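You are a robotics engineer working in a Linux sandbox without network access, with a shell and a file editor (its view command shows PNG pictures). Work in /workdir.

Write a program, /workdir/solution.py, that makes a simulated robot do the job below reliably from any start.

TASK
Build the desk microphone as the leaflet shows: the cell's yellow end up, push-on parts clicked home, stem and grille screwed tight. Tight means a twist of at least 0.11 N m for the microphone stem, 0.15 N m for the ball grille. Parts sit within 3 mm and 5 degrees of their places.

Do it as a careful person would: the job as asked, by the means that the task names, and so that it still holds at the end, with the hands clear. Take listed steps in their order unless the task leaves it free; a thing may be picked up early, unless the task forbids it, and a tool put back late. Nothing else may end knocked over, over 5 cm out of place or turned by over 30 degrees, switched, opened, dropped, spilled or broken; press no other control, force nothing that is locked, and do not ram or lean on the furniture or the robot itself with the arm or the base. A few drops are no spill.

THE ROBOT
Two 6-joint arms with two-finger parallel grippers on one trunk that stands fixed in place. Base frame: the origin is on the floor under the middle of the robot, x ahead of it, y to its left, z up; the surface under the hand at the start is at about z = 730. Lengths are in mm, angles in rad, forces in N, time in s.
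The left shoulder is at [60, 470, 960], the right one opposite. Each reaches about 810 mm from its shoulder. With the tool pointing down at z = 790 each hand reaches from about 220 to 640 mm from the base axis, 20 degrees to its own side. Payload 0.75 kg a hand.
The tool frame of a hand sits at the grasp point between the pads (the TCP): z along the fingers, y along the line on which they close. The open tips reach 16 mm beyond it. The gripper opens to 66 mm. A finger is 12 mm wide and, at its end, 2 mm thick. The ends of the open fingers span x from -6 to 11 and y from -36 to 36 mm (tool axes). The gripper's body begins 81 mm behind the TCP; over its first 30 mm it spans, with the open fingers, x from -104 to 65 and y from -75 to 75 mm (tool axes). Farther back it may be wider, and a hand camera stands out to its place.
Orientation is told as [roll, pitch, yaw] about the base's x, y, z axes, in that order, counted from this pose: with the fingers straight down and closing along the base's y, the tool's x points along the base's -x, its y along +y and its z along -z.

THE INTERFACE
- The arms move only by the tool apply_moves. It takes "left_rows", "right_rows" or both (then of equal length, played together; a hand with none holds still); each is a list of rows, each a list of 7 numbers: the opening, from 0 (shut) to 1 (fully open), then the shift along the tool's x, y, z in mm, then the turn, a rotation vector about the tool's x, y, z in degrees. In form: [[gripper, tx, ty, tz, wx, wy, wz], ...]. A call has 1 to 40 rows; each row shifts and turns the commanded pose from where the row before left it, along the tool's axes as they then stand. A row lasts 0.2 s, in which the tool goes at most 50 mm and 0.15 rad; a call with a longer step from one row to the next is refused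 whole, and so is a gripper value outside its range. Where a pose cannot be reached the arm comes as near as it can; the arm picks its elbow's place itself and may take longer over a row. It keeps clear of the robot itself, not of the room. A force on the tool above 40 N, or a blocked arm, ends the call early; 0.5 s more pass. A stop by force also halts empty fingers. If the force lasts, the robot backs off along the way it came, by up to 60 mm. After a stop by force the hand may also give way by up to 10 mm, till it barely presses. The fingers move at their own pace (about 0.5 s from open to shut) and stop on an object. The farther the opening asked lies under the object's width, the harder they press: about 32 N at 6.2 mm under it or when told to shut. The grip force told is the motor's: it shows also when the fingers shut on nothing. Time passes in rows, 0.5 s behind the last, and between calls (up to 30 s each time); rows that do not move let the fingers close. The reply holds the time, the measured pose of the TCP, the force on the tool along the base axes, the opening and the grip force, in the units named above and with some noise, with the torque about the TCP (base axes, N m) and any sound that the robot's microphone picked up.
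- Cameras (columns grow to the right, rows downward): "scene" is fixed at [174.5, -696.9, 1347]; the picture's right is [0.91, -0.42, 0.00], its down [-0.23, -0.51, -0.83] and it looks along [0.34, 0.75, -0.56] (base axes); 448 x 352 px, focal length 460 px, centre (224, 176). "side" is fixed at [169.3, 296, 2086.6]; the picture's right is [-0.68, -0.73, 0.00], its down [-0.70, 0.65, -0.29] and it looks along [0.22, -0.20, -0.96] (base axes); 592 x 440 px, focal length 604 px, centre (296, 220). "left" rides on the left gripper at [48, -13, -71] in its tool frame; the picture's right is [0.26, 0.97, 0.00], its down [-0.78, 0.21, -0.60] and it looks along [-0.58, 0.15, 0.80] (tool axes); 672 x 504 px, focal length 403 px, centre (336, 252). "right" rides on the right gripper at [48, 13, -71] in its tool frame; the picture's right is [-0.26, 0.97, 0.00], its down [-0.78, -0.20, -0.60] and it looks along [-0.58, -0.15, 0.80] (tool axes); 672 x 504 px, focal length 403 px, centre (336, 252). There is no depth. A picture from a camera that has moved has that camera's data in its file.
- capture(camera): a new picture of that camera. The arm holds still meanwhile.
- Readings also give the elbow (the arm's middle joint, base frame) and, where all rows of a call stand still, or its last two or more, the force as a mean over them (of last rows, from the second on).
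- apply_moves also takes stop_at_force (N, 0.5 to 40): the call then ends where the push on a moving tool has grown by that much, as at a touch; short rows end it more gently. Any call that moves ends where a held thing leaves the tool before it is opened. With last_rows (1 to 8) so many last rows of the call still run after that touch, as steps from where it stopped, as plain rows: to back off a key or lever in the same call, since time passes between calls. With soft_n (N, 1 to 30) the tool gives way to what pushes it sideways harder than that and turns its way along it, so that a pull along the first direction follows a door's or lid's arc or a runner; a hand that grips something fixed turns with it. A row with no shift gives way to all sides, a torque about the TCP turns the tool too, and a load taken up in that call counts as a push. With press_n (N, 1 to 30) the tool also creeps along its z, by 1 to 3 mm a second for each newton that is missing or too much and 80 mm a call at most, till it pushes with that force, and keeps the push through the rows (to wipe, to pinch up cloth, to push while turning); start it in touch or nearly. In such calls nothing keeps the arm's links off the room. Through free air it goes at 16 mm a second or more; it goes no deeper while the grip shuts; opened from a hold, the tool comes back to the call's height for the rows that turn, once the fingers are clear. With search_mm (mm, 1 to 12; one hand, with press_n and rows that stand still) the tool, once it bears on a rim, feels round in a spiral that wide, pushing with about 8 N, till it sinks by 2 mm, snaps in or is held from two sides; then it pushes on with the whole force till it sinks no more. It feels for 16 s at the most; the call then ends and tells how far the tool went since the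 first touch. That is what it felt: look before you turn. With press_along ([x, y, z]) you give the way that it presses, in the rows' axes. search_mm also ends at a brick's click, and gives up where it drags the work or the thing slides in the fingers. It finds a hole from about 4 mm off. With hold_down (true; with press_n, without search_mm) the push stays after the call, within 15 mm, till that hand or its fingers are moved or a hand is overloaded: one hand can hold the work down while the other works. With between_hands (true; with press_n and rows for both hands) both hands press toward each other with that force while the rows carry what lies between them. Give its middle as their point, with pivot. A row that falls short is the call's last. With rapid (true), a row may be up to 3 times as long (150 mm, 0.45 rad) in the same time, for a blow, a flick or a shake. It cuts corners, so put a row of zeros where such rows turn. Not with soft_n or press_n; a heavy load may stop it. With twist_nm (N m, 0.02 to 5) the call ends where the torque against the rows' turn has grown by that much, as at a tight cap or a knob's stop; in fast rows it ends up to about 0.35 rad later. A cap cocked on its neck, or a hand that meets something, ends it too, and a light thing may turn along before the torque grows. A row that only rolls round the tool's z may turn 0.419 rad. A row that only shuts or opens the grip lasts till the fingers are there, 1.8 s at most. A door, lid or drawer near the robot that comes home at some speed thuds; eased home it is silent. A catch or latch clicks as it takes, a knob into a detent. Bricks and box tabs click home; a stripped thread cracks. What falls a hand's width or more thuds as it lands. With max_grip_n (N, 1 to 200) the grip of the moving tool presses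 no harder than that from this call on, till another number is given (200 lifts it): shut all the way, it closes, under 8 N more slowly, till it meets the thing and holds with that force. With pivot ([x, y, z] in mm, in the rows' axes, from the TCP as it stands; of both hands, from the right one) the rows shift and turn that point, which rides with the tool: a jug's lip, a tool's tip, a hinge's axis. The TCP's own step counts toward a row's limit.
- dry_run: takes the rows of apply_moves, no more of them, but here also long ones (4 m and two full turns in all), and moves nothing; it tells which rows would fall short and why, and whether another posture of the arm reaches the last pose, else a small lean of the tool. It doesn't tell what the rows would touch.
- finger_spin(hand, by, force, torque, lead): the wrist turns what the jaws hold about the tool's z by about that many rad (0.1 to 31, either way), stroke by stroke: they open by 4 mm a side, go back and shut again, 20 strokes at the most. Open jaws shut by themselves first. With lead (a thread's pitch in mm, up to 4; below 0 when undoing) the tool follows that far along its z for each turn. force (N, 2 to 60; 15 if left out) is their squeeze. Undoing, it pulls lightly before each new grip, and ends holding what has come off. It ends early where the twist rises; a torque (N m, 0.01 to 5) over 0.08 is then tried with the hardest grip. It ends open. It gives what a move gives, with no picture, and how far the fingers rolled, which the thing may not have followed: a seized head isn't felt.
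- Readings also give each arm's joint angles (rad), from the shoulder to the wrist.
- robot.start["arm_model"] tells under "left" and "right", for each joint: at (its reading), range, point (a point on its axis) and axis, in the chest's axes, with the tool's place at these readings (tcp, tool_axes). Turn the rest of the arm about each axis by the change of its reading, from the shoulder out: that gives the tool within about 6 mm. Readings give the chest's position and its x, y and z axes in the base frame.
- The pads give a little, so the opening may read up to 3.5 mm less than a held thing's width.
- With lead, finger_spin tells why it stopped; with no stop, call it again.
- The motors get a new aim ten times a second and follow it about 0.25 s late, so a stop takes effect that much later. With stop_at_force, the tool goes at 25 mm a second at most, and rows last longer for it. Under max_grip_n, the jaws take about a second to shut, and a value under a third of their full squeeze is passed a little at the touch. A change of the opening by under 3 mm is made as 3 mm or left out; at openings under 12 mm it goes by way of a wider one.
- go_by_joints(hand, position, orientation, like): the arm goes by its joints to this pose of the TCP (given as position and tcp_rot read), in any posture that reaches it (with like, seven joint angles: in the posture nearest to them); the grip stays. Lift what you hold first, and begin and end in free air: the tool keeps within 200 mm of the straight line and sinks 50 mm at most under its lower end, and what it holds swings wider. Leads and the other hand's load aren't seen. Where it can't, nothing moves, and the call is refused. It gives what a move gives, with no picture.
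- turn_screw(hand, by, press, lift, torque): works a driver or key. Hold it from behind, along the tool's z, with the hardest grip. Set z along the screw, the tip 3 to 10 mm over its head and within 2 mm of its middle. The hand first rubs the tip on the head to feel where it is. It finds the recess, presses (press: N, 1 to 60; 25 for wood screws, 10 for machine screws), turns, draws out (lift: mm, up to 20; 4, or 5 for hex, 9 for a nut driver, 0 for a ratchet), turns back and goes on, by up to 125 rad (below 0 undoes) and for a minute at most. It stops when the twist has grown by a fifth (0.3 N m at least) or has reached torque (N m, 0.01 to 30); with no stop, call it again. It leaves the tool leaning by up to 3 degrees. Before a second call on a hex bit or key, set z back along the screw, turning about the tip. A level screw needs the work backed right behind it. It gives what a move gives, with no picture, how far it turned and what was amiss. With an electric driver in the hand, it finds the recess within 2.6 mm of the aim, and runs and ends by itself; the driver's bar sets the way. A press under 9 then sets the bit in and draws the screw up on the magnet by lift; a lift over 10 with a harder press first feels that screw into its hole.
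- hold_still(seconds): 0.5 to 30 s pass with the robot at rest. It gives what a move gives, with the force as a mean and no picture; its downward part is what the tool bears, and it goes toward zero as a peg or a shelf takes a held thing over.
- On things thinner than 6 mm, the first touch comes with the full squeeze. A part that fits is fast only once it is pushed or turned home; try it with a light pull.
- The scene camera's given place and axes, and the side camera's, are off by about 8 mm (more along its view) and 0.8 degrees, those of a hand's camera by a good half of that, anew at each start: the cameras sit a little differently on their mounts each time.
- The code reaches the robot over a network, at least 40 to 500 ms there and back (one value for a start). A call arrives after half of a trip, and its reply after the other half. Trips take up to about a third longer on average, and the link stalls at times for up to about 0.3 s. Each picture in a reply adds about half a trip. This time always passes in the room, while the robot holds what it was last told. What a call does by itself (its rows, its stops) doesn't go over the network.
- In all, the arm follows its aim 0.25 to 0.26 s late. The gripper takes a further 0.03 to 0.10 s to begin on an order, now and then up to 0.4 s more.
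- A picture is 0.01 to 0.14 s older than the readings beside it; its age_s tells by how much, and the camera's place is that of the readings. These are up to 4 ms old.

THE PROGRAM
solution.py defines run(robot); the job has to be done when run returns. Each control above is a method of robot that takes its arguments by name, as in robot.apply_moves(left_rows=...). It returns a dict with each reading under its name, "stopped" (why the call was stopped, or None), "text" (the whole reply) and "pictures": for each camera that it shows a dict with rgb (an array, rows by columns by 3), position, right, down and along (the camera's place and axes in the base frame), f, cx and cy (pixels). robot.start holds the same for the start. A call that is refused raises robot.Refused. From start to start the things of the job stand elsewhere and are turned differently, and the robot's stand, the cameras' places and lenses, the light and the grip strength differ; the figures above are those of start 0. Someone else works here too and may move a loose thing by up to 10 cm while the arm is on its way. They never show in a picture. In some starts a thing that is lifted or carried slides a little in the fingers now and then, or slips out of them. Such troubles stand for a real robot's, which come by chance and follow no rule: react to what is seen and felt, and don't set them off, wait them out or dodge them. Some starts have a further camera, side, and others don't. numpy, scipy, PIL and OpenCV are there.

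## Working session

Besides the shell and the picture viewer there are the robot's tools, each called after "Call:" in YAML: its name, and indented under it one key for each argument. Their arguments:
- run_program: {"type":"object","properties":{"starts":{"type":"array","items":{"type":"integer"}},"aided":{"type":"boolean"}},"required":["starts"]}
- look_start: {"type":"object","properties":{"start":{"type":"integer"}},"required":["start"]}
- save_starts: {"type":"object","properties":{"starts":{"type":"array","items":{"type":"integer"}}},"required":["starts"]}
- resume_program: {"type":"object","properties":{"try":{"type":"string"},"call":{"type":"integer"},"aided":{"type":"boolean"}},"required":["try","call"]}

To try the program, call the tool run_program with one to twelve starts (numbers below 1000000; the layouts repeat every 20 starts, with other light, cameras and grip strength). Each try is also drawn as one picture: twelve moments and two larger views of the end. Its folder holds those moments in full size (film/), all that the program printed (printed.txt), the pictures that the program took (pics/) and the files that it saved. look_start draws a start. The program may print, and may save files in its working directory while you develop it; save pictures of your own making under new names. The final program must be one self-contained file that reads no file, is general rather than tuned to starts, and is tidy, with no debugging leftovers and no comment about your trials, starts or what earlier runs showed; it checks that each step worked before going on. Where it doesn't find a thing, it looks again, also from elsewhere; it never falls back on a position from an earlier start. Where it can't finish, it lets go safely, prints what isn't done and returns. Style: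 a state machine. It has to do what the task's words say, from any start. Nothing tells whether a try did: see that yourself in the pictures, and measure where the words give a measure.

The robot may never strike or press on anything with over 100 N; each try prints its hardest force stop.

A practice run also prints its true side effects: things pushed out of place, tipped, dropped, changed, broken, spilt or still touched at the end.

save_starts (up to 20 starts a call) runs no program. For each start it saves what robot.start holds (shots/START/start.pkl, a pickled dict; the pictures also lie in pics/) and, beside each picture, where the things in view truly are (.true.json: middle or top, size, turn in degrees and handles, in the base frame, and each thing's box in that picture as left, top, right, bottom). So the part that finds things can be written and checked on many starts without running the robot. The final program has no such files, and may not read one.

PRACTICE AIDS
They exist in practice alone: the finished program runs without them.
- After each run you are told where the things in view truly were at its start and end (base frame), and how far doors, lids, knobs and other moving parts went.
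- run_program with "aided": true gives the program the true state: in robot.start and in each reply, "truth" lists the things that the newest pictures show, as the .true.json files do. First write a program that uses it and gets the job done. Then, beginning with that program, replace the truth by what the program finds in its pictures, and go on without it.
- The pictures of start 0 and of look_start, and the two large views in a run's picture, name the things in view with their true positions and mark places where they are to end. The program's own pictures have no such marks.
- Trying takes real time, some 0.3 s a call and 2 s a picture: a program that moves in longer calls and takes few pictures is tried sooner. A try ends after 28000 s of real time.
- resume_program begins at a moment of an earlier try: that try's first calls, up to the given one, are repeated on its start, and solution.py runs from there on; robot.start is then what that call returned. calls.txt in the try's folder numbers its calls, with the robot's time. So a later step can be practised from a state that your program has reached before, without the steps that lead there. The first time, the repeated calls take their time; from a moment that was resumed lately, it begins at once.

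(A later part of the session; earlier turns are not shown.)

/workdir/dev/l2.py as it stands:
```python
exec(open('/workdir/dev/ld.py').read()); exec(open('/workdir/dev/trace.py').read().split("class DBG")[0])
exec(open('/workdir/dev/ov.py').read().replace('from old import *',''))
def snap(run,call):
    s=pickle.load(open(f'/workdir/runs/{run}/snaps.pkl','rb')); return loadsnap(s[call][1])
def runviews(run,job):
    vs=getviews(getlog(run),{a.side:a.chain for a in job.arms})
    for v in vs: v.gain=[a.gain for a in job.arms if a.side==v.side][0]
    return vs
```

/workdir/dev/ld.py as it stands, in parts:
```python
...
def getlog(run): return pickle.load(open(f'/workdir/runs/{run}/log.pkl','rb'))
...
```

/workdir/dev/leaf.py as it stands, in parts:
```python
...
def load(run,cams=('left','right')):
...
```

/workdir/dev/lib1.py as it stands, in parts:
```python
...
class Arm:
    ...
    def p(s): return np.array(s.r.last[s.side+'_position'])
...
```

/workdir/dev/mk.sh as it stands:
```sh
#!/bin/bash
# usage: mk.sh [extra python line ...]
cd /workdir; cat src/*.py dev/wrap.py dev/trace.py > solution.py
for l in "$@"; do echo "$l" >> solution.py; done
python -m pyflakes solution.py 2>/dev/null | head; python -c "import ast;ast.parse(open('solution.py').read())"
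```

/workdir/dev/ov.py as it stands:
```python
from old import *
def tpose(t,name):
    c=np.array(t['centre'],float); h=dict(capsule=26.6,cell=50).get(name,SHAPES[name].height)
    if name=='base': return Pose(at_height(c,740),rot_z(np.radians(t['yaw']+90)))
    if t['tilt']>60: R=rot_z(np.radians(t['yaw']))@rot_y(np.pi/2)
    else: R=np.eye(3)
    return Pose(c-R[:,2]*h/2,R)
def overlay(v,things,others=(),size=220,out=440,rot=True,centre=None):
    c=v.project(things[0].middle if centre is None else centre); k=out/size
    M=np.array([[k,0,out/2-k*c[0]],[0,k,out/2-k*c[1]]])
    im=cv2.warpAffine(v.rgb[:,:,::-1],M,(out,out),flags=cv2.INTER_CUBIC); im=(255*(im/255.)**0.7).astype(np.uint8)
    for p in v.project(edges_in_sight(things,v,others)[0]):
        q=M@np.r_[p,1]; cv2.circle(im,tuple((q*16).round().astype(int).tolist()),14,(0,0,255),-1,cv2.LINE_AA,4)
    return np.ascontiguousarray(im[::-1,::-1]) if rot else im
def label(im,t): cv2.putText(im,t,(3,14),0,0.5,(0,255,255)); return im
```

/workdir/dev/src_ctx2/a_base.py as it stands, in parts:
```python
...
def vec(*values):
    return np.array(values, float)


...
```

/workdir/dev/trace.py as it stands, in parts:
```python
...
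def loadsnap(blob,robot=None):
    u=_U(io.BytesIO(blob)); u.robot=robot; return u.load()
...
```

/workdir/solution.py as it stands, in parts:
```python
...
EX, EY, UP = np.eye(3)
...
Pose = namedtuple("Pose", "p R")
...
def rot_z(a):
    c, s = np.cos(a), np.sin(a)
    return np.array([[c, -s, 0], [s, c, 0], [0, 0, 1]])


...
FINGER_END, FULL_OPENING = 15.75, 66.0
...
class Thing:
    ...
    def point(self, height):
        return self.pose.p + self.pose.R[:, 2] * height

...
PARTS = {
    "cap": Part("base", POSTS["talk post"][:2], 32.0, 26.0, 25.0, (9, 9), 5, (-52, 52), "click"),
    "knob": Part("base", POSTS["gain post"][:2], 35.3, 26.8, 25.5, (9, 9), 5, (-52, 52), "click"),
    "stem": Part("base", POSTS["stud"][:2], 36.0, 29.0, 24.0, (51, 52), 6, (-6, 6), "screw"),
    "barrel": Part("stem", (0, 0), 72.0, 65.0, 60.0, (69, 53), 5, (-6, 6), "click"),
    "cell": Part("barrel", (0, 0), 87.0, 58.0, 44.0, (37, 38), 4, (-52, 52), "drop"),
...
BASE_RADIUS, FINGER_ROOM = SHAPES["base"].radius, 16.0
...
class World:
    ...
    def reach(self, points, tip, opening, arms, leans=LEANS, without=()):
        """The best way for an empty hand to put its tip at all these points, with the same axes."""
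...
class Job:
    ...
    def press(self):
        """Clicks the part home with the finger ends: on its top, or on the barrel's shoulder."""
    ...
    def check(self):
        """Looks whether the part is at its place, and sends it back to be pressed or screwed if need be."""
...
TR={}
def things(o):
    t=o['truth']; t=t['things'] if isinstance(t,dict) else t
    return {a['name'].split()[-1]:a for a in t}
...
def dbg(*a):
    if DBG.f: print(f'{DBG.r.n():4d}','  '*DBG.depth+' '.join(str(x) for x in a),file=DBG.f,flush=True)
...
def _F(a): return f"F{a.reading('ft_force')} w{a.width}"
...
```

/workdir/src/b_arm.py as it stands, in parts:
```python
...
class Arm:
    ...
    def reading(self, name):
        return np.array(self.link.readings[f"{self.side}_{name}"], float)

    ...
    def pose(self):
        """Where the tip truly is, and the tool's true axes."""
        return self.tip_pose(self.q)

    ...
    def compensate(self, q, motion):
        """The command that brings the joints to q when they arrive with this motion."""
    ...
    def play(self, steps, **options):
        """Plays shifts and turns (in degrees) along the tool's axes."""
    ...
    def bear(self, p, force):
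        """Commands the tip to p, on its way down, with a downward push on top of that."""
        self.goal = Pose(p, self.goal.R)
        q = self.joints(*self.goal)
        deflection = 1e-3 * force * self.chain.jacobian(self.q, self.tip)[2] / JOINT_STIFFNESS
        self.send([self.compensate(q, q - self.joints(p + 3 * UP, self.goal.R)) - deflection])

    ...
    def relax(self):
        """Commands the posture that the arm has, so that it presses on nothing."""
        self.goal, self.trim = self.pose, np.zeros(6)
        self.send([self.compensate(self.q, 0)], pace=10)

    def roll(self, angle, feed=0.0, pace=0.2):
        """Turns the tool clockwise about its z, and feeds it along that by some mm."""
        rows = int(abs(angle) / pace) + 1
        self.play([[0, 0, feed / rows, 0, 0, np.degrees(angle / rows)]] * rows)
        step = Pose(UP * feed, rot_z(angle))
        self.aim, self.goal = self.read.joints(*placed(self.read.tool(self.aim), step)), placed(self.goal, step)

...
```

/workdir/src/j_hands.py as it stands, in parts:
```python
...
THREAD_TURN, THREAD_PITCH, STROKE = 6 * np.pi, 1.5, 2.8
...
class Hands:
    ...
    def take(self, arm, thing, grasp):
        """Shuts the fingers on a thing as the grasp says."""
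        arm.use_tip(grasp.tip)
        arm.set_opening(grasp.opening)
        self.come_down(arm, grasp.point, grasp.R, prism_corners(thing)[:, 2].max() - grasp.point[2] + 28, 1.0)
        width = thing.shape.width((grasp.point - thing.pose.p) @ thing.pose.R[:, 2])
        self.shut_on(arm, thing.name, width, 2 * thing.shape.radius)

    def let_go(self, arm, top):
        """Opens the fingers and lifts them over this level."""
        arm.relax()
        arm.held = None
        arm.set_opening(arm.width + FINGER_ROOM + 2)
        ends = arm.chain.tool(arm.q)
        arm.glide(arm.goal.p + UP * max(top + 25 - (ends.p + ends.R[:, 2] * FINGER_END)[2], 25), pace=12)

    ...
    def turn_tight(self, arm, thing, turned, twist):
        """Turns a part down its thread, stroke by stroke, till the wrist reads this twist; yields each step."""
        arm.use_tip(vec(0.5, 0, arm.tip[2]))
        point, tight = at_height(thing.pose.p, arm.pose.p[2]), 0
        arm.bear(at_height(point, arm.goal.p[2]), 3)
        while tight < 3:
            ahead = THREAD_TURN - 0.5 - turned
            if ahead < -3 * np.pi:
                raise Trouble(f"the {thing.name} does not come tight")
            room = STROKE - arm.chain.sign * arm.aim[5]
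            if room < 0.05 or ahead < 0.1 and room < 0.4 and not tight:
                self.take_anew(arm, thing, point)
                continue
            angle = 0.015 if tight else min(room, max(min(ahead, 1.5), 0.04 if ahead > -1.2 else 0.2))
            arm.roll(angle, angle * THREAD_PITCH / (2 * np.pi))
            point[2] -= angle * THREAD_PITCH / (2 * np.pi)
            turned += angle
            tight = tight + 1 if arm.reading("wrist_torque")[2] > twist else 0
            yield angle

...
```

View /workdir/runs/034_start0/film.png

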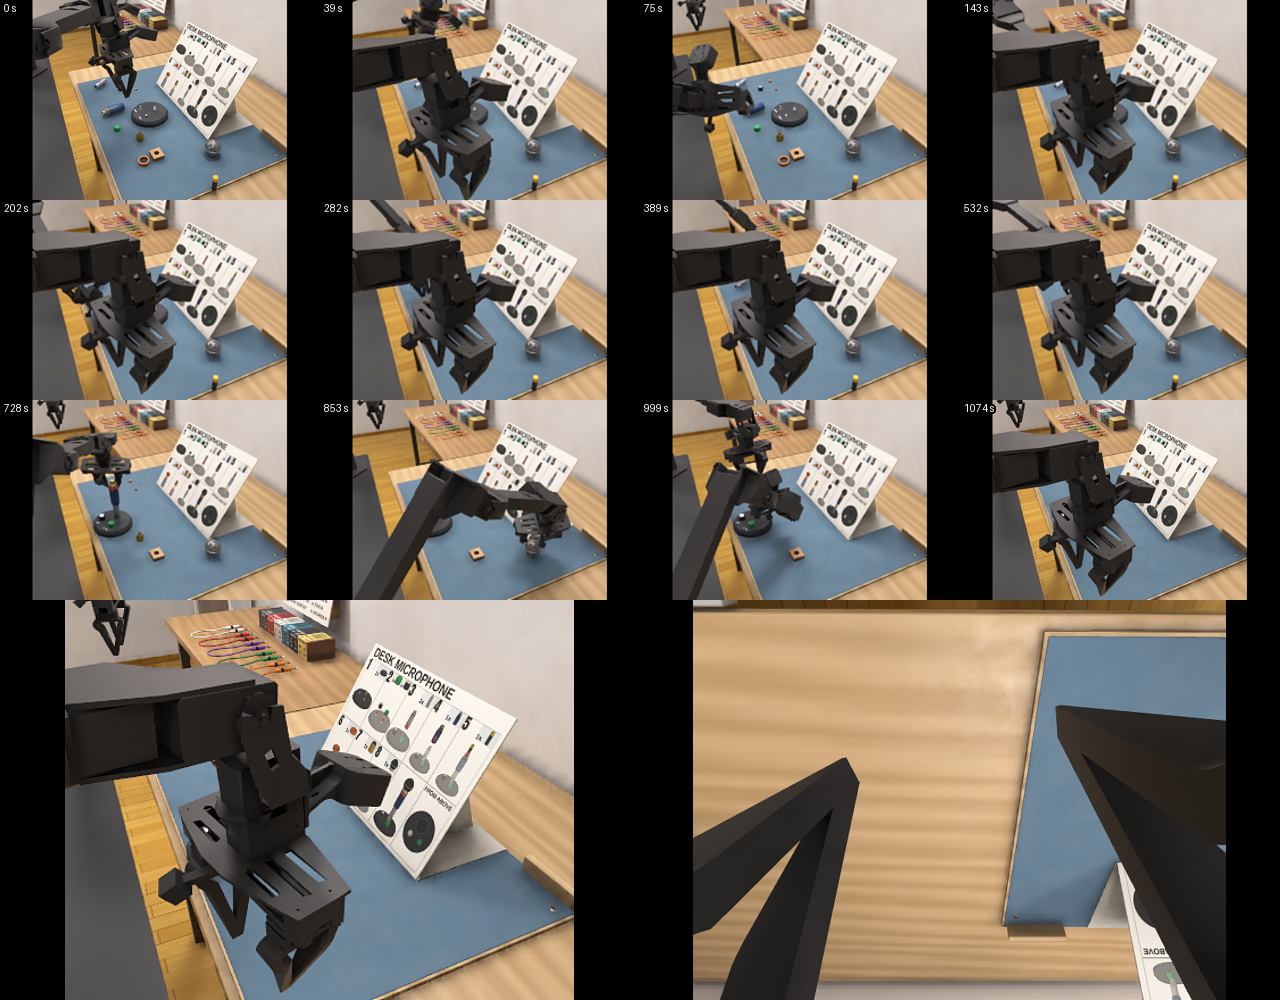

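```bash
cd /workdir && awk '$1>=600' runs/034_start8/dbg.txt | grep -v "roll\|route\|plan\|dest" | cut -c1-175 | sed 's/  */ /g' | head -120
```

```text
 600 align x4 base [287.7 76.6 752. ] ax [0. 0. 1.] moved [0. 0. 0.] e0.00 c0.00 n8 m0.00 true [284. 77. 758.] tilt 0 yaw -86.0 
 600 align x4 barrel [308.8 77.1 868.2] ax [-0.022 -0.023 1. ] moved [-0.8 -1.3 0.7] e0.59 c0.85 n510 m0.47 true [305. 77. 868.] tilt 2 yaw 39.0 
 600 align x1 capsule [307.7 75.8 920.1] ax [-0.022 -0.023 1. ] moved [ 0. -0. 0.] e0.53 c0.84 n266 m0.40 true [304. 76. 919.] tilt 2 yaw 27.0 
 600 == press capsule t=742
 610 lower r to [307.4 75.5 938.5] miss [-0.1 -0.4 -1.6] n8 trim [ 0.1 3.6 -6.1 -2.2 -0.5 -3.6] F[0. 0.8 0.8] w0.0 
 627 push r 30N miss [-1.2 -1.4 5.5] n16 snap F[ 0.3 -0.6 26. ] w0.0 
 630 == check capsule t=770
 635 align x4 base [287.7 76.6 752. ] ax [0. 0. 1.] moved [0. 0. 0.] e0.00 c0.00 n8 m0.00 true [284. 77. 758.] tilt 0 yaw -86.0 
 635 align x4 barrel [309.1 77.1 867.7] ax [-0.034 -0.042 0.999] moved [-0.5 -1.2 0.2] e0.56 c0.82 n516 m0.43 true [305. 77. 868.] tilt 2 yaw 39.0 
 635 align x1 capsule [307.4 74.8 919.5] ax [-0.034 -0.042 0.999] moved [ 0.1 -0.2 -0.1] e0.54 c0.81 n267 m0.39 true [304. 75. 918.] tilt 2 yaw 27.0 
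 635 == straighten capsule t=774
 647 lower r to [307.3 74.9 921.1] miss [-0.1 0.5 -2.3] n10 trim [ 5.4 -1.4 4.9 -6.1 -0.9 -1.4] F[3.2 6.2 0.7] w40.1 
 648 shut r capsule at [306.7 74.4 918.5] F[-0.6 -0.3 -0.3] w23.0 grip 33.0 
 664 == check capsule t=801
 669 align x4 base [287.7 76.6 752. ] ax [0. 0. 1.] moved [0. 0. 0.] e0.00 c0.00 n12 m0.00 true [284. 77. 758.] tilt 0 yaw -86.0 
 669 align x4 barrel [309.3 78.8 867.6] ax [-0.026 -0. 1. ] moved [-0.3 0.5 0.1] e0.56 c0.80 n503 m0.42 true [305. 79. 868.] tilt 1 yaw 39.0 
 669 align x1 capsule [308.1 78.7 919.4] ax [-0.026 -0. 1. ] moved [ 0.2 -0.1 -0.1] e0.55 c0.77 n256 m0.38 true [304. 79. 918.] tilt 1 yaw 28.0 
 669 == choose capsule t=805
 669 == fetch grille t=805
 674 search grille [ 508.7 -196.4 768. ] ax [0. 0. 1.] e0.26 c0.75 n231 m0.17 true [ 505. -196. 768.] tilt 0 yaw 141.0 
 685 lower r to [ 508.7 -196.4 771.8] miss [-0.4 -0.2 -0. ] n9 trim [-3.4 0.7 3.3 4.9 3.5 0. ] F[ 0. -0.2 0.2] w65.9 
 686 shut r grille at [ 508.2 -196.6 771.6] F[-1.2 -0.3 0.2] w47.1 grip 33.0 
 687 align(hand) x1 grille [ 1.7 0.7 12.3] ax [-0.427 0.014 -0.904] moved [0. 0.7 0.1] e0.30 c0.64 n169 m0.16 true [ 5. -0.6 11.1] 
 687 align(hand) x1 grille [ 0.6 -0.1 13.5] ax [-0.48 -0.013 -0.877] moved [-1.1 -0.1 1.4] e0.34 c0.70 n174 m0.20 true [ 5. -0.6 11.1] 
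 688 == carry grille t=827
 688 == offer grille t=827
 692 align(hand) x1 grille [ 0.8 0. 13.6] ax [-0.481 -0.011 -0.877] moved [0.2 0.1 0.1] e0.27 c0.82 n348 m0.20 true [ 3.9 4.1 12.4] 
 692 align(hand) x1 grille [ 1.1 -0.1 13.3] ax [-0.475 -0.01 -0.88 ] moved [ 0.4 0. -0.3] e0.28 c0.80 n343 m0.21 true [ 3.9 4.1 12.4] 
 692 align x4 base [287.7 76.6 752. ] ax [0. 0. 1.] moved [0. 0. 0.] e0.00 c0.00 n0 m0.00 true [284. 77. 758.] tilt 0 yaw -86.0 
 692 align x4 barrel [309.2 79.3 867.3] ax [-0.018 -0.006 1. ] moved [-0.4 0.9 -0.2] e0.55 c0.87 n394 m0.44 true [305. 79. 868.] tilt 1 yaw 39.0 
 704 lower r to [308. 78.8 935.3] miss [ 0.1 -0.5 -1.3] n11 trim [ 2.4 -5.5 8.6 0.9 -13.3 0.7] F[ 0.8 1. -1.2] w46.7 
 729 push r 4N miss [ 0.8 -1.2 0.6] n25 F[2.1 3.7 9.1] w44.3 
 732 == screw grille t=871
 737 align x4 base [287.7 76.3 752.3] ax [0. 0. 1.] moved [ 0.1 -0.3 0.3] e0.70 c1.00 n121 m0.56 true [284. 77. 758.] tilt 0 yaw -86.0 
 737 align x5 barrel [309.8 74.3 868.4] ax [ 0.002 -0.055 0.998] moved [ 0.1 -2.5 0.5] e0.29 c0.86 n611 m0.23 true [305. 78. 868.] tilt 2 yaw 38.0 
 746 shut r barrel at [311.3 76.5 858.8] F[-2.8 -4.6 3.1] w30.2 grip 18.6 
 752 align x1 grille [310.2 79. 926.4] ax [-0.018 -0.006 1. ] moved [2. 0.1 4.8] e0.31 c0.99 n173 m0.26 true [305. 79. 926.] tilt 1 yaw -141.0 
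 762 lower l to [310.2 79. 930.3] miss [ 0.3 -0.5 0.3] n8 trim [ 5.1 1.8 10.8 13.1 -9.8 1.3] F[ 1.4 -1.4 1.9] w65.9 
 763 shut l grille at [309.6 78.2 930.5] F[ 2.4 -1.3 1.8] w44.1 grip 32.6 
 772 lower l to [310.8 79.2 929.9] miss [-0.1 0.9 -0.9] n3 trim [ 5.1 1.8 10.8 2.8 -11.2 1.3] F[-0.3 1.1 -0.2] w60.0 
 773 shut l grille at [310.1 79.6 929.2] F[ 1. -1. -0.6] w44.8 grip 33.0 
 783 lower l to [310.8 79.2 928.5] miss [ 0.3 -0.5 0.3] n3 trim [ 5.1 1.8 10.8 3.4 -3.6 1.3] F[ 3.2 -3.7 1.6] w60.2 
 784 shut l grille at [310.4 78.2 928.8] F[ 0.7 -0.4 -0.3] w45.2 grip 32.5 
 794 lower l to [310.8 79.2 927.2] miss [-0.2 -0.3 0.2] n3 trim [ 5.1 1.8 10.8 -0.2 -1.8 1.3] F[ 2.7 -1.2 2.6] w60.4 
 795 shut l grille at [309.8 78.4 926.4] F[ 1.1 -2. 4.2] w45.4 grip 32.6 
 821 lower l to [310.8 79.2 925.9] miss [ 0. -0.2 -0.4] n4 trim [ 5.1 1.8 10.8 3.8 -0.2 1.3] F[ 0.1 -0.9 0.8] w60.4 
 822 shut l grille at [310. 78.4 925.4] F[-0.4 -1.6 1.2] w46.5 grip 33.0 
 839 push l 12N miss [0.3 1.1 5. ] n7 F[ 0.2 1.8 13.4] w46.4 
 842 == check grille t=1005
 848 align x4 base [287.3 78.2 752.9] ax [0. 0. 1.] moved [-0.4 1.9 0.6] e0.56 c0.83 n91 m0.35 true [284. 77. 758.] tilt 0 yaw -86.0 
 848 align x5 barrel [309.5 81.8 868.5] ax [0.001 0.033 0.999] moved [0.3 1.6 0.1] e0.38 c0.87 n320 m0.30 true [306. 81. 868.] tilt 3 yaw 30.0 
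 848 align x1 grille [309.7 83.8 923.4] ax [0.001 0.033 0.999] moved [0.1 0.2 0.6] e0.34 c0.93 n186 m0.27 true [307. 83. 922.] tilt 3 yaw -148.0 
 848 == straighten grille t=1019
 859 lower l to [309.6 83.7 926.7] miss [-0.4 0.1 0.3] n9 trim [ 6.2 12.9 15.7 8.4 -18. -9.9] F[-0.2 0.1 0.7] w63.8 
 860 shut l grille at [309.3 83.9 926.9] F[ 0.8 -1. 2.4] w47.9 grip 33.1 
 876 == check grille t=1045
 881 align x4 base [287.3 77.9 752.6] ax [0. 0. 1.] moved [-0. -0.3 -0.3] e0.51 c0.94 n260 m0.43 true [284. 77. 758.] tilt 0 yaw -86.0 
 881 align x5 barrel [309.1 81.9 868.9] ax [-0.004 0.052 0.999] moved [-0.2 2.1 0.8] e0.30 c0.87 n234 m0.23 true [306. 81. 868.] tilt 4 yaw 32.0 
 881 align x1 grille [308.8 85.1 924.6] ax [-0.004 0.052 0.999] moved [-0.1 0.4 1.4] e0.32 c0.98 n152 m0.26 true [305. 85. 922.] tilt 4 yaw -145.0 
 881 == straighten grille t=1049
 888 lower l to [308.8 84.9 927. ] miss [ 0.8 -0. -0.6] n5 trim [ 6.3 8.4 23.6 13.2 -33.2 -1.8] F[ 1.8 -1.3 1.5] w65.7 
 889 shut l grille at [308.9 84.6 926.2] F[-0.9 1.1 3.1] w47.9 grip 32.9 
 905 == check grille t=1072
 910 align x4 base [287.2 77.8 752.8] ax [0. 0. 1.] moved [-0.1 -0.1 0.2] e0.52 c0.93 n271 m0.44 true [284. 77. 758.] tilt 0 yaw -86.0 
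 910 align x5 barrel [309.3 81.7 869.1] ax [0.009 0.048 0.999] moved [0.2 2.1 0.8] e0.30 c0.86 n243 m0.23 true [306. 81. 868.] tilt 3 yaw 36.0 
 910 align x1 grille [309.1 84.7 925.5] ax [0.009 0.048 0.999] moved [-0.6 0.4 2.2] e0.32 c0.96 n152 m0.25 true [305. 84. 922.] tilt 3 yaw -141.0 
 910 == straighten grille t=1076
 919 lower l to [309.8 84.5 927.2] miss [-0.1 -0.3 0.1] n7 trim [ 7.8 7.6 23. 5.5 -33. -11.7] F[ 1.9 -2.4 2.3] w65.7 
 920 shut l grille at [309.6 83.6 927.1] F[ 2.1 -3.9 5.8] w47.3 grip 32.9 
 936 == check grille t=1101
 941 align x4 base [287. 77.6 752.5] ax [0. 0. 1.] moved [-0.2 -0.2 -0.3] e0.51 c0.93 n267 m0.43 true [284. 77. 758.] tilt 0 yaw -85.0 
 941 align x5 barrel [309.2 82.2 868.7] ax [0.008 0.067 0.998] moved [0.3 2.8 0.7] e0.30 c0.87 n231 m0.23 true [306. 82. 868.] tilt 4 yaw 46.0 
 941 align x1 grille [309. 86.4 925.5] ax [0.008 0.067 0.998] moved [-0.6 0.6 2.6] e0.34 c0.97 n157 m0.28 true [305. 86. 922.] tilt 4 yaw -131.0 
 941 == straighten grille t=1105
 949 lower l to [309.7 86.1 926.8] miss [0.1 0.2 0.4] n6 trim [ 4.5 6.9 27.7 13.8 -27.6 -10.8] F[ 1. -2.6 1.8] w65.9 
 950 shut l grille at [309.6 86.2 927.2] F[ 2.7 -4. 3.7] w44.8 grip 33.4 
 966 == check grille t=1129
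 971 align x4 base [287. 77.7 752.8] ax [0. 0. 1.] moved [-0. 0.1 0.3] e0.51 c0.95 n284 m0.44 true [284. 77. 758.] tilt 0 yaw -85.0 
 971 align x5 barrel [309.4 81.7 868.2] ax [0.016 0.054 0.998] moved [ 0.5 2.2 -0. ] e0.29 c0.86 n247 m0.22 true [306. 81. 868.] tilt 3 yaw 52.0 
 971 align x1 grille [309.3 84.7 924.9] ax [0.016 0.054 0.998] moved [-1. 0.1 2.4] e0.34 c0.97 n151 m0.28 true [306. 84. 922.] tilt 3 yaw -125.0 
 971 == choose grille t=1133
 971 == finish grille t=1133
 974 END base true [284. 77. 758.] tilt 0 yaw -85.0
 974 END cap true [262. 47. 773.] tilt 0 yaw 178.0
 974 END knob true [257. 103. 774.] tilt 0 yaw 66.0
 974 END stem true [306. 79. 800.] tilt 0 yaw -39.0
 974 END barrel true [306. 81. 868.] tilt 3 yaw 52.0
 974 END cell true [306. 83. 893.] tilt 3 yaw -179.0
 974 END ring true [305. 83. 890.] tilt 3 yaw -84.0
 974 END capsule true [306. 84. 918.] tilt 3 yaw 40.0
 974 END grille true [306. 84. 922.] tilt 3 yaw -125.0
```

```bash
cd /workdir && cat > dev/t.py <<'EOF'
exec(open('/workdir/dev/l2.py').read())
import sys
run,call,a,b,side=sys.argv[1],*map(int,sys.argv[2:5]),sys.argv[5]
job=snap(run,call); log=getlog(run); A=[x for x in job.arms if x.side==side][0]
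np.set_printoptions(precision=1)
tip=A.tip if len(sys.argv)<7 else vec(*eval(sys.argv[6]))
print('stud',job.world.stud)
for i in range(a,b):
    o=log[i]['out']
    if 'left_position' not in o: print(i,log[i]['name']); continue
    A.link.readings=o; A.tip=tip
    print(i,log[i]['name'][:5],len(log[i]['args'].get(side+'_rows',[])),A.pose.p,'F',np.array(o[side+'_ft_force']),'w',o[side+'_width'],o.get('heard') or '')
EOF
cp dev/t.py dev/path.py; python dev/path.py 034_start8 881 886 906 left "3,0,8.75"; python dev/path.py 034_start8 842 830 843 left
```

```text
stud [309.2  79.8 764.6]
886 apply 1 [310.3  86.5 935.9] F [ 0.9 -1.7  2.5] w 65.7 
887 apply 1 [309.4  85.9 929.4] F [ 0.5 -0.8  1.7] w 65.7 
888 apply 1 [309.7  84.9 926.3] F [ 1.8 -1.3  1.5] w 65.7 
889 apply 1 [308.9  84.6 926.2] F [-0.9  1.1  3.1] w 47.9 
890 apply 1 [310.   82.5 925.9] F [-3.7  8.4  1.2] w 47.7 
891 apply 1 [310.4  81.4 925.8] F [-0.6  4.3 -0.7] w 47.7 
892 apply 1 [310.8  80.6 926. ] F [ 1.5  2.1 -1.3] w 47.7 
893 apply 1 [310.8  80.6 926. ] F [ 0.8  3.2 -1.8] w 47.7 
894 apply 1 [311.1  80.8 926.1] F [ 0.1  4.  -0.9] w 47.7 
895 apply 1 [311.4  80.8 926.1] F [ 1.3  4.6 -2.6] w 47.7 
896 apply 1 [311.3  80.7 926.1] F [-0.1  6.2 -2.8] w 47.7 
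897 apply 1 [311.6  80.6 926.2] F [ 2.4  3.5 -0.6] w 47.7 
898 apply 1 [311.5  80.5 926.4] F [ 2.1  6.  -1.2] w 47.7 
899 apply 1 [311.6  80.4 926.4] F [ 0.8  7.8 -2.5] w 47.7 
900 apply 1 [311.5  80.1 926.5] F [ 2.5  6.9 -3.2] w 47.7 
901 apply 1 [311.5  80.1 926.6] F [ 3.4  4.7 -0.3] w 47.7 
902 apply 1 [311.7  80.  926.6] F [5.9 1.3 2. ] w 47.9 
903 apply 3 [308.7  83.8 927.1] F [ -4.7   5.2 -12.2] w 47.7 
904 apply 1 [311.7  82.9 930.1] F [-1.5  0.5 -4. ] w 65.7 
905 apply 5 [313.3  81.3 988.9] F [-0.3 -0.3 -2.9] w 65.7 
stud [309.7  76.7 764.3]
830 apply 0 [309.8  78.4 925.2] F [ 2.1 -4.8  2.4] w 46.5 
831 apply 0 [309.7  78.4 925.2] F [ 1.7 -4.4  2.7] w 46.5 
832 apply 0 [309.7  78.5 925.2] F [ 0.9 -4.1  2.3] w 46.5 
833 apply 1 [309.7  79.  925.4] F [-2.7  2.9  0.7] w 46.5 
834 apply 1 [309.8  79.1 925.4] F [-1.3  2.5  3.4] w 46.5 
835 apply 1 [309.8  78.9 925.3] F [-0.9  1.3  7.4] w 46.5 
836 apply 1 [310.   77.8 925.4] F [ 1.8 -1.3 11.5] w 46.4 
837 apply 1 [310.1  77.8 925.3] F [ 3.  -3.9 13.4] w 46.4 
838 apply 1 [310.2  77.7 925.5] F [ 0.   0.8 12.8] w 46.4 
839 apply 1 [310.1  77.8 925.2] F [ 0.2  1.8 13.4] w 46.4 
840 apply 4 [309.7  81.2 925.6] F [ 1.  -1.1 -8.8] w 45.8 
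841 apply 1 [309.9  81.3 927.9] F [-0.1 -0.8 -3.7] w 63.8 
842 apply 5 [311.4  79.8 993.5] F [ 0.1 -0.2 -2.8] w 63.8 
```

```bash
cd /workdir && cat > dev/t.py <<'EOF'
exec(open('/workdir/dev/l2.py').read())
import sys
np.set_printoptions(precision=0)
for run in sys.argv[1:]:
    S=pickle.load(open(f'/workdir/runs/{run}/snaps.pkl','rb'))
    for c,(n,b) in S.items():
        if n not in('check','fetch','screw'): continue
        j=loadsnap(b); s=''
        for a in j.arms:
            t=a.trim; a.trim=np.zeros(6); d=(a.aim-a.compensate(a.q,0))*1e3
            s+=' | '+' '.join(f'{x:4.0f}' for x in d)+f" F{a.reading('ft_force')[2]:3.0f}"
        print(c,n,j.name,s)
EOF
cp dev/t.py dev/drift.py; python dev/drift.py 034_start8
```

```text
161 check cap  |    1  -10  -13   -0    1    7 F -4 |   -2    0    5   -0   -2   -2 F  1
210 check knob  |   -1  -10  -12    0    3   -3 F -3 |   -3    0    5    0   -2   -3 F  0
286 screw stem  |    2   19    9    5  -11   11 F  7 |   -3    0    5    0   -2   -3 F  1
345 check stem  |    3   -7    4    3  -17   -4 F -4 |   -3    0    5    0   -2   -3 F  0
435 check barrel  |    3   -9    8    1  -15    1 F -3 |   -3    0    5    0   -2   -3 F  0
481 check cell  |   -4    1   24    5  -23   -8 F -0 |   -0  -12  -14   -1    5   -6 F -4
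533 check ring  |   -4    2   24    5  -24  -10 F -1 |    0  -14  -11    4    4  -11 F -3
595 check capsule  |   -4    3   24    5  -23  -10 F -0 |    1  -10  -16   -5    3    5 F -4
630 check capsule  |   -4    3   24    5  -23  -10 F  1 |   -0  -14   -6    2   -4   -7 F -3
664 check capsule  |   -4    3   24    5  -23  -10 F  1 |   -0   -5  -19   -0    5   -5 F -4
732 screw grille  |   -4    3   24    5  -23  -10 F -0 |    0  -13  -12    4   -2   -6 F -4
842 check grille  |    5   -9   20    0  -31   -6 F -3 |   -0   -8    1    9    5   -5 F -3
876 check grille  |    1  -11   27    0  -35  -10 F -2 |   -1  -11    8    4    7   -0 F -0
905 check grille  |    5  -11   21   -0  -30   -9 F -3 |   -1   -9    7    4    8   -0 F  0
936 check grille  |    4   -4   17    2  -31   -3 F -3 |   -1   -9    7    4    7   -2 F -0
966 check grille  |    2   -5   15    3  -30   -5 F -3 |   -1   -9    7    5    7   -3 F  0
```

```bash
cd /workdir && awk '$1>=385' runs/034_start6/dbg.txt | grep "==\|push\|align x[1-9] \(barrel\|capsule\|grille\)\|END" | grep -v "choose\|carry" | cut -c1-175 | sed 's/  */ /g' | head -80; python dev/drift.py 034_start6 | tail -9
```

```text
 392 push l 4N miss [ 0.6 -1.3 -0.1] n7 F[-1.7 0.3 10.9] w23.7 
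 398 push l 30N miss [-0.4 1.5 3.8] n6 snap F[-0.9 -0.4 13.7] w23.7 
 401 == check barrel t=569
 406 align x1 barrel [360.4 75.1 868.5] ax [-0.003 0.018 1. ] moved [ 0.1 0.1 -0.8] e0.52 c0.84 n384 m0.41 true [357. 78. 868.] tilt 2 yaw -72.0 
 406 align x1 barrel [360.6 74.9 868.1] ax [-0.003 0.018 1. ] moved [ 0.2 -0.2 -0.4] e0.54 c0.84 n379 m0.42 true [357. 78. 868.] tilt 2 yaw -72.0 
 406 == fetch cell t=574
 426 == offer cell t=601
 430 align x1 barrel [360.7 75.6 867.7] ax [0.001 0.029 1. ] moved [ 0.3 0.6 -1.6] e0.56 c0.95 n305 m0.48 true [357. 78. 868.] tilt 2 yaw -72.0 
 451 push r 4N miss [-0.3 0.7 -0.6] n14 F[1.3 0.3 2.7] w12.6 
 454 == check cell t=631
 459 align x2 barrel [360.6 75.5 868.1] ax [-0.031 0.002 1. ] moved [ 0.8 1.4 -1.2] e0.55 c0.87 n435 m0.45 true [357. 78. 868.] tilt 1 yaw -72.0 
 459 == fetch ring t=636
 475 == offer ring t=657
 479 align x2 barrel [360.8 75.5 868. ] ax [-0.033 0.004 0.999] moved [ 1. 1.4 -1.4] e0.54 c0.78 n442 m0.39 true [357. 78. 868.] tilt 1 yaw -72.0 
 523 push r 4N miss [-1.3 -1.5 -0.2] n34 F[-1.3 -4.2 0.9] w33.3 
 528 push r 4N miss [-1.1 -0.3 3.6] n5 F[-2.3 -3.1 3.3] w33.3 
 531 == check ring t=723
 536 align x3 barrel [359.9 74.5 868. ] ax [-0.033 -0.011 0.999] moved [-0.5 -0.1 -0.3] e0.56 c0.88 n486 m0.46 true [356. 77. 868.] tilt 1 yaw -72.0 
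 536 == fetch capsule t=728
 553 == offer capsule t=750
 557 align x3 barrel [360.4 74.7 867.4] ax [-0.026 -0.009 1. ] moved [ 0.1 0.2 -1. ] e0.54 c0.79 n482 m0.40 true [356. 77. 868.] tilt 1 yaw -72.0 
 573 push r 4N miss [-1.4 -1.2 0.1] n8 F[1.7 1.1 7.9] w22.8 
 581 push r 14N miss [-1.4 -1.3 4.2] n8 F[ 0.8 -0.1 16.6] w22.8 
 584 == check capsule t=788
 589 align x4 barrel [359.8 73.8 868. ] ax [-0.013 -0.005 1. ] moved [-0.5 -0.7 -0.3] e0.53 c0.88 n509 m0.44 true [356. 76. 868.] tilt 2 yaw -72.0 
 589 align x1 capsule [359.2 73.6 920. ] ax [-0.013 -0.005 1. ] moved [0.1 0.1 0.1] e0.54 c0.88 n262 m0.42 true [355. 75. 919.] tilt 2 yaw 28.0 
 589 == press capsule t=792
 612 push r 30N miss [-2.3 -0.9 7. ] n10 snap F[ 2.7 5.4 23.5] w0.0 
 615 == check capsule t=821
 620 align x4 barrel [359.5 73.2 867.6] ax [-0.039 -0.043 0.998] moved [-1.5 0.9 -1.2] e0.55 c0.87 n523 m0.46 true [356. 76. 868.] tilt 3 yaw -72.0 
 620 align x1 capsule [357.6 71.1 919.4] ax [-0.039 -0.043 0.998] moved [ 0.1 0.1 -0. ] e0.53 c0.88 n269 m0.42 true [354. 74. 918.] tilt 3 yaw 27.0 
 620 == straighten capsule t=826
 650 == check capsule t=858
 655 align x4 barrel [360.4 73.2 868.1] ax [-0.001 -0.016 1. ] moved [ 1.8 0.4 -0.5] e0.52 c0.86 n507 m0.42 true [357. 76. 868.] tilt 2 yaw -70.0 
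 655 align x1 capsule [360.5 72.4 920. ] ax [-0.001 -0.016 1. ] moved [ 0.1 -0. 0. ] e0.52 c0.87 n259 m0.41 true [356. 74. 919.] tilt 2 yaw 32.0 
 655 == fetch grille t=864
 676 == offer grille t=892
 680 align x4 barrel [359.7 72.8 868.2] ax [ 0.003 -0.022 1. ] moved [ 1.1 -0. -0.4] e0.54 c0.84 n385 m0.42 true [357. 76. 868.] tilt 2 yaw -70.0 
 703 push r 4N miss [0.4 0.1 0.3] n16 F[ 1.7 0.1 10.8] w44.7 
 706 == screw grille t=926
 711 align x5 barrel [362.4 73.9 868.5] ax [ 0.017 -0.041 0.999] moved [ 0.6 -1.3 0.4] e0.35 c0.81 n595 m0.27 true [358. 76. 868.] tilt 2 yaw -70.0 
 726 align x1 grille [364.7 75. 927.8] ax [ 0.003 -0.022 1. ] moved [4.8 3.3 5.3] e0.32 c0.98 n176 m0.26 true [360. 78. 927.] tilt 2 yaw -71.0 
 798 push l 12N miss [1. 0.1 4.7] n7 F[ 5.2 -4.6 15.5] w44.4 
 801 == check grille t=1060
 807 align x5 barrel [359.5 75.7 869.7] ax [-0.038 0.006 0.999] moved [-1.5 0. 0.4] e0.44 c0.91 n300 m0.37 true [356. 79. 868.] tilt 2 yaw -70.0 
 807 align x1 grille [357.1 76.7 925.7] ax [-0.038 0.006 0.999] moved [-0.4 0.7 1.7] e0.43 c0.96 n183 m0.36 true [354. 79. 922.] tilt 2 yaw -74.0 
 807 == straighten grille t=1074
 831 == check grille t=1101
 836 align x5 barrel [360.5 75.2 868.8] ax [-0.021 -0.001 1. ] moved [-1. 0.2 0.6] e0.41 c0.89 n337 m0.33 true [357. 79. 868.] tilt 1 yaw -77.0 
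 836 align x1 grille [359. 76.5 925.5] ax [-0.021 -0.001 1. ] moved [-0.4 1.4 2.4] e0.35 c0.94 n197 m0.29 true [356. 79. 922.] tilt 1 yaw -82.0 
 836 == straighten grille t=1106
 862 == check grille t=1135
 867 align x5 barrel [361.3 77.3 868.6] ax [-0.003 -0.004 1. ] moved [ 0. -0.2 0.5] e0.43 c0.89 n334 m0.35 true [358. 81. 868.] tilt 0 yaw -77.0 
 867 align x1 grille [360.7 78.3 925.1] ax [-0.003 -0.004 1. ] moved [-0.4 1.2 2.1] e0.37 c0.94 n200 m0.30 true [358. 81. 923.] tilt 0 yaw -82.0 
 867 == finish grille t=1140
 870 END base true [336. 76. 758.] tilt 0 yaw -79.0
 870 END cap true [318. 44. 773.] tilt 0 yaw 106.0
 870 END knob true [307. 99. 774.] tilt 0 yaw 127.0
 870 END stem true [358. 80. 800.] tilt 0 yaw 12.0
 870 END barrel true [358. 81. 868.] tilt 0 yaw -77.0
 870 END cell true [358. 81. 894.] tilt 0 yaw 161.0
 870 END ring true [358. 80. 890.] tilt 0 yaw -135.0
 870 END capsule true [357. 81. 920.] tilt 0 yaw 23.0
 870 END grille true [358. 81. 923.] tilt 0 yaw -82.0
454 check cell  |   -7    6   13   -2  -17   -9 F  0 |   -0  -14  -11   -3    1   -4 F -3
531 check ring  |   -7    7   13   -1  -16  -11 F  0 |    0  -15  -11    3    2   -7 F -3
584 check capsule  |   -7    7   13   -1  -16  -11 F  0 |   -0  -13  -11    2    1   -8 F -4
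615 check capsule  |   -7    7   13   -1  -16  -11 F -1 |    1  -21    2   -4   -7   -4 F -3
650 check capsule  |   -7    7   13   -1  -16  -11 F  0 |    3  -10  -10    2   -5  -10 F -3
706 screw grille  |   -7    7   13   -1  -16  -11 F  0 |   -1  -18   -2    1   -4   -8 F -3
801 check grille  |   -2   -9   29   -2  -27   -6 F -3 |   -4   -6   -3    3    4   -3 F -3
831 check grille  |   -0  -13   38   -2  -36  -11 F -4 |   -4   -3    6    1   -6   -4 F -0
862 check grille  |    2   -9   30    1  -29  -10 F -2 |   -4   -2    5    1   -6   -5 F  0
```

```bash
cd /workdir && python - <<'EOF'
def sub(f,a,b):
    s=open(f).read(); assert s.count(a)==1,(f,a,s.count(a)); open(f,'w').write(s.replace(a,b))
sub('src/b_arm.py','''    def roll(self, angle, feed=0.0, pace=0.2):
        """Turns the tool clockwise about its z, and feeds it along that by some mm."""
        rows = int(abs(angle) / pace) + 1
        self.play([[0, 0, feed / rows, 0, 0, np.degrees(angle / rows)]] * rows)
        step = Pose(UP * feed, rot_z(angle))
''','''    def roll(self, angle, pace=0.2):
        """Turns the tool clockwise about its z."""
        rows = int(abs(angle) / pace) + 1
        self.play([[0, 0, 0, 0, 0, np.degrees(angle / rows)]] * rows)
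        step = Pose(np.zeros(3), rot_z(angle))
''')
sub('src/j_hands.py','arm.roll(angle, angle * THREAD_PITCH / (2 * np.pi))','arm.roll(angle)')
EOF
cat > dev/x_40.py <<'EOF'
def tz(job,arm):
    job.link.call('capture',camera='scene'); job.link.call('capture',camera=arm.side)
    dbg('TRUE',{n:(TR[n]['centre'],TR[n]['tilt']) for n in ('barrel','cell','ring','capsule','grille') if n in job.world.fitted})
def pull(job,name,most):
    world,hands,arm=job.world,job.hands,job.arm
    thing=world.things[name]; part=PARTS[name]
    grasp = world.reach([thing.point(part.grips[0])], vec(3, 0, FINGER_END - part.bite),2 * thing.shape.radius + FINGER_ROOM, [arm])
    hands.take(arm, thing, grasp); arm.relax(); p=arm.pose.p; job.link.heard=''
    for f in range(2,most+1,2):
        arm.bear(p,-f); dbg('pull',f,arm.pose.p-p,_F(arm),job.link.heard)
        if arm.pose.p[2]-p[2]>4: break
    tz(job,arm)
    hands.let_go(arm,thing.point(thing.shape.height)[2]); tz(job,arm)
def exp(job):
    arm=job.arm
    job.check(); job.press(); tz(job,arm); job.check()
    job.press(); tz(job,arm); job.check()
    pull(job,'capsule',30); job.check(); job.press(); tz(job,arm)
    return True
class Once:
    done=False
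def STOP(name,job):
    if not Once.done:
        Once.done=True; return exp(job)
RESUME=('034_start6',650)
EOF
dev/mk.sh; cat dev/x_40.py >> solution.py
```

```text
(no output)
```

Call:
resume_program:
  try: "034_start6"
  call: 650
  aided: true

```text
start 6: the program ran to its end; ended at 990 s after 130 calls; force stops 0; side effects: none; picture: runs/035_start6/film.png
truly, at the start (base frame, mm): microphone cell middle [458.0, -102.0, 765.0], turned 99.0 degrees; channel colour ring middle [382.0, -187.0, 745.0], turned 142.0 degrees; gain wheel knob middle [457.0, 441.0, 748.0], turned 125.0 degrees; talk button cap middle [564.0, 356.0, 748.0], turned -31.0 degrees; microphone stem middle [441.0, 348.0, 750.0], turned -59.0 degrees; microphone barrel middle [517.0, 257.0, 756.0], turned -11.0 degrees; ball grille middle [531.0, -271.0, 768.0], turned 171.0 degrees; microphone capsule middle [554.0, -118.0, 753.0], turned -32.0 degrees; microphone base middle [473.0, 100.0, 758.0], turned -90.0 degrees; microphone work board middle [528.0, 100.0, 750.0], turned -90.0 degrees; microphone leaflet middle [692.0, 100.0, 873.0], turned -90.0 degrees
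truly, at the end (base frame, mm): microphone cell middle [357.0, 77.0, 893.0], turned 167.0 degrees; channel colour ring middle [357.0, 76.0, 889.0], turned -127.0 degrees; gain wheel knob middle [307.0, 98.0, 774.0], turned 125.0 degrees; talk button cap middle [316.0, 42.0, 773.0], turned 104.0 degrees; microphone stem middle [357.0, 77.0, 800.0], turned 10.0 degrees; microphone barrel middle [357.0, 77.0, 868.0], turned -70.0 degrees; ball grille middle [531.0, -271.0, 768.0], turned 171.0 degrees; microphone capsule middle [357.0, 77.0, 918.0], turned 25.0 degrees; microphone base middle [335.0, 74.0, 758.0], turned -81.0 degrees; microphone work board middle [528.0, 100.0, 750.0], turned -90.0 degrees; microphone leaflet middle [692.0, 100.0, 873.0], turned -90.0 degrees
```

```bash
cd /workdir && grep "TRUE\|push\|pull\|TROUB" runs/035_start6/dbg.txt | cut -c1-200
```

```text
 675   push r 30N miss [-2.5 -1.2  7.4] n10 snap F[ 0.2 -0.5 23.9] w0.0 
 680   TRUE {'barrel': ([356.0, 75.0, 868.0], 2), 'cell': ([356.0, 74.0, 893.0], 2), 'ring': ([355.0, 74.0, 889.0], 2), 'capsule': ([355.0, 74.0, 918.0], 2)}
 713   push r 30N miss [-2.9 -0.9  7.9] n16  F[ 0.9  0.1 36.7] w0.0 
 718   TRUE {'barrel': ([355.0, 75.0, 868.0], 3), 'cell': ([354.0, 74.0, 893.0], 3), 'ring': ([354.0, 74.0, 890.0], 3), 'capsule': ([353.0, 73.0, 918.0], 3)}
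 736   pull 2 [ 0.   0.  -0.1] F[-3.1 -4.1  0.5] w22.8 
 737   pull 4 [-0.5  0.4 -0.2] F[-2.8 -5.   1. ] w22.8 
 738   pull 6 [-0.4  0.8 -0.1] F[-3.6 -5.6 -2. ] w22.8 
 739   pull 8 [2.7 3.5 3.2] F[-1.8 -2.3 -1.4] w22.8 pop
 740   pull 10 [3.1 5.  4.4] F[-2.4 -2.1 -2.5] w22.8 pop
 742   TRUE {'barrel': ([358.0, 77.0, 868.0], 1), 'cell': ([358.0, 77.0, 893.0], 1), 'ring': ([358.0, 77.0, 889.0], 1), 'capsule': ([358.0, 77.0, 923.0], 5)}
 747   TRUE {'barrel': ([358.0, 78.0, 868.0], 2), 'cell': ([358.0, 78.0, 893.0], 2), 'ring': ([358.0, 77.0, 889.0], 2), 'capsule': ([359.0, 79.0, 919.0], 2)}
 773   push r 30N miss [-3.3 -1.4  6.8] n10 snap F[ 2.2  1.9 21.1] w0.0 
 778   TRUE {'barrel': ([357.0, 77.0, 868.0], 0), 'cell': ([357.0, 77.0, 893.0], 0), 'ring': ([357.0, 76.0, 889.0], 0), 'capsule': ([357.0, 77.0, 918.0], 0)}
```

```bash
cd /workdir && grep "heard" runs/034*/dbg.txt runs/028*/dbg.txt| cut -c1-100; python - <<'EOF'
exec(open('/workdir/dev/l2.py').read())
for run in ('034_start6','035_start6'):
  for i,e in enumerate(getlog(run)):
    if e['out'].get('heard') and 'pop' in e['out']['heard']: print(run,i,e['out']['text'][-260:])
EOF
python dev/path.py 034_start6 620 632 651 right "3,0,10.75"
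```

```text
runs/034_start6/dbg.txt: 648   heard pop 
034_start6 648 [1.129, 0.578, 0.0, 1.272, -0.279, 0.728, 0.454]
right_elbow: [151.0, -277.2, 1178.9]
right joints allow a turn about the tool's z of: [2.618, -3.491]
chest position: [0.1, -0.1, 960.2]
chest axes: [[1.0, 0.0, 0.0], [0.0, 1.0, 0.0], [0.0, 0.0, 1.0]]
heard: pop
035_start6 89 : [1.115, 0.565, 0.0, 1.281, -0.237, 0.7, 0.461]
right_elbow: [153.0, -280.9, 1180.9]
right joints allow a turn about the tool's z of: [2.618, -3.491]
chest position: [0.1, -0.1, 960.2]
chest axes: [[1.0, 0.0, 0.0], [0.0, 1.0, 0.0], [0.0, 0.0, 1.0]]
heard: pop
stud [361.   72.3 765.3]
632 apply 1 [357.9  73.2 922.9] F [0.8 1.2 2. ] w 39.9 
633 apply 1 [357.4  71.  918.6] F [-0.4  0.8  1.3] w 39.9 
634 apply 1 [356.6  71.1 916.4] F [-0.1  0.4  4. ] w 22.8 
635 apply 1 [357.9  72.6 916.5] F [-5.7 -8.1  1.5] w 22.8 
636 apply 1 [357.5  72.7 916.7] F [-1.6 -2.7 -2.6] w 22.8 
637 apply 1 [357.1  73.1 916.6] F [-2.4 -2.2 -3. ] w 22.8 
638 apply 1 [356.4  74.  917. ] F [-3.8 -0.8 -3.2] w 22.8 
639 apply 1 [356.  74. 917.] F [-3.1 -0.2 -4.9] w 22.8 
640 apply 1 [355.7  74.7 916.8] F [-3.2  0.  -4.1] w 22.8 
641 apply 1 [355.9  75.  916.7] F [-3.   4.  -0.3] w 23.1 
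642 apply 1 [355.8  75.  916.7] F [-3.9  2.4 -3.3] w 23.1 
643 apply 1 [355.5  74.8 916.8] F [-2.1  3.5 -2.8] w 23.1 
644 apply 1 [355.3  74.2 916.6] F [-4.4  1.9 -1. ] w 23.1 
645 apply 1 [355.1  73.9 916.7] F [-3.2  2.3 -2.6] w 23.1 
646 apply 1 [355.   73.9 916.7] F [-2.3  2.7 -1.6] w 23.1 
647 apply 1 [354.9  73.9 916.7] F [-2.   4.7 -1.5] w 23.1 
648 apply 3 [357.5  72.3 918.3] F [0.9 2.5 0.7] w 23.1 pop
649 apply 1 [355.8  73.1 917.6] F [0.6 2.6 0.2] w 41.1 
650 apply 4 [356.4  70.9 961.2] F [ 0.6 -0.1 -3.4] w 41.1 
```

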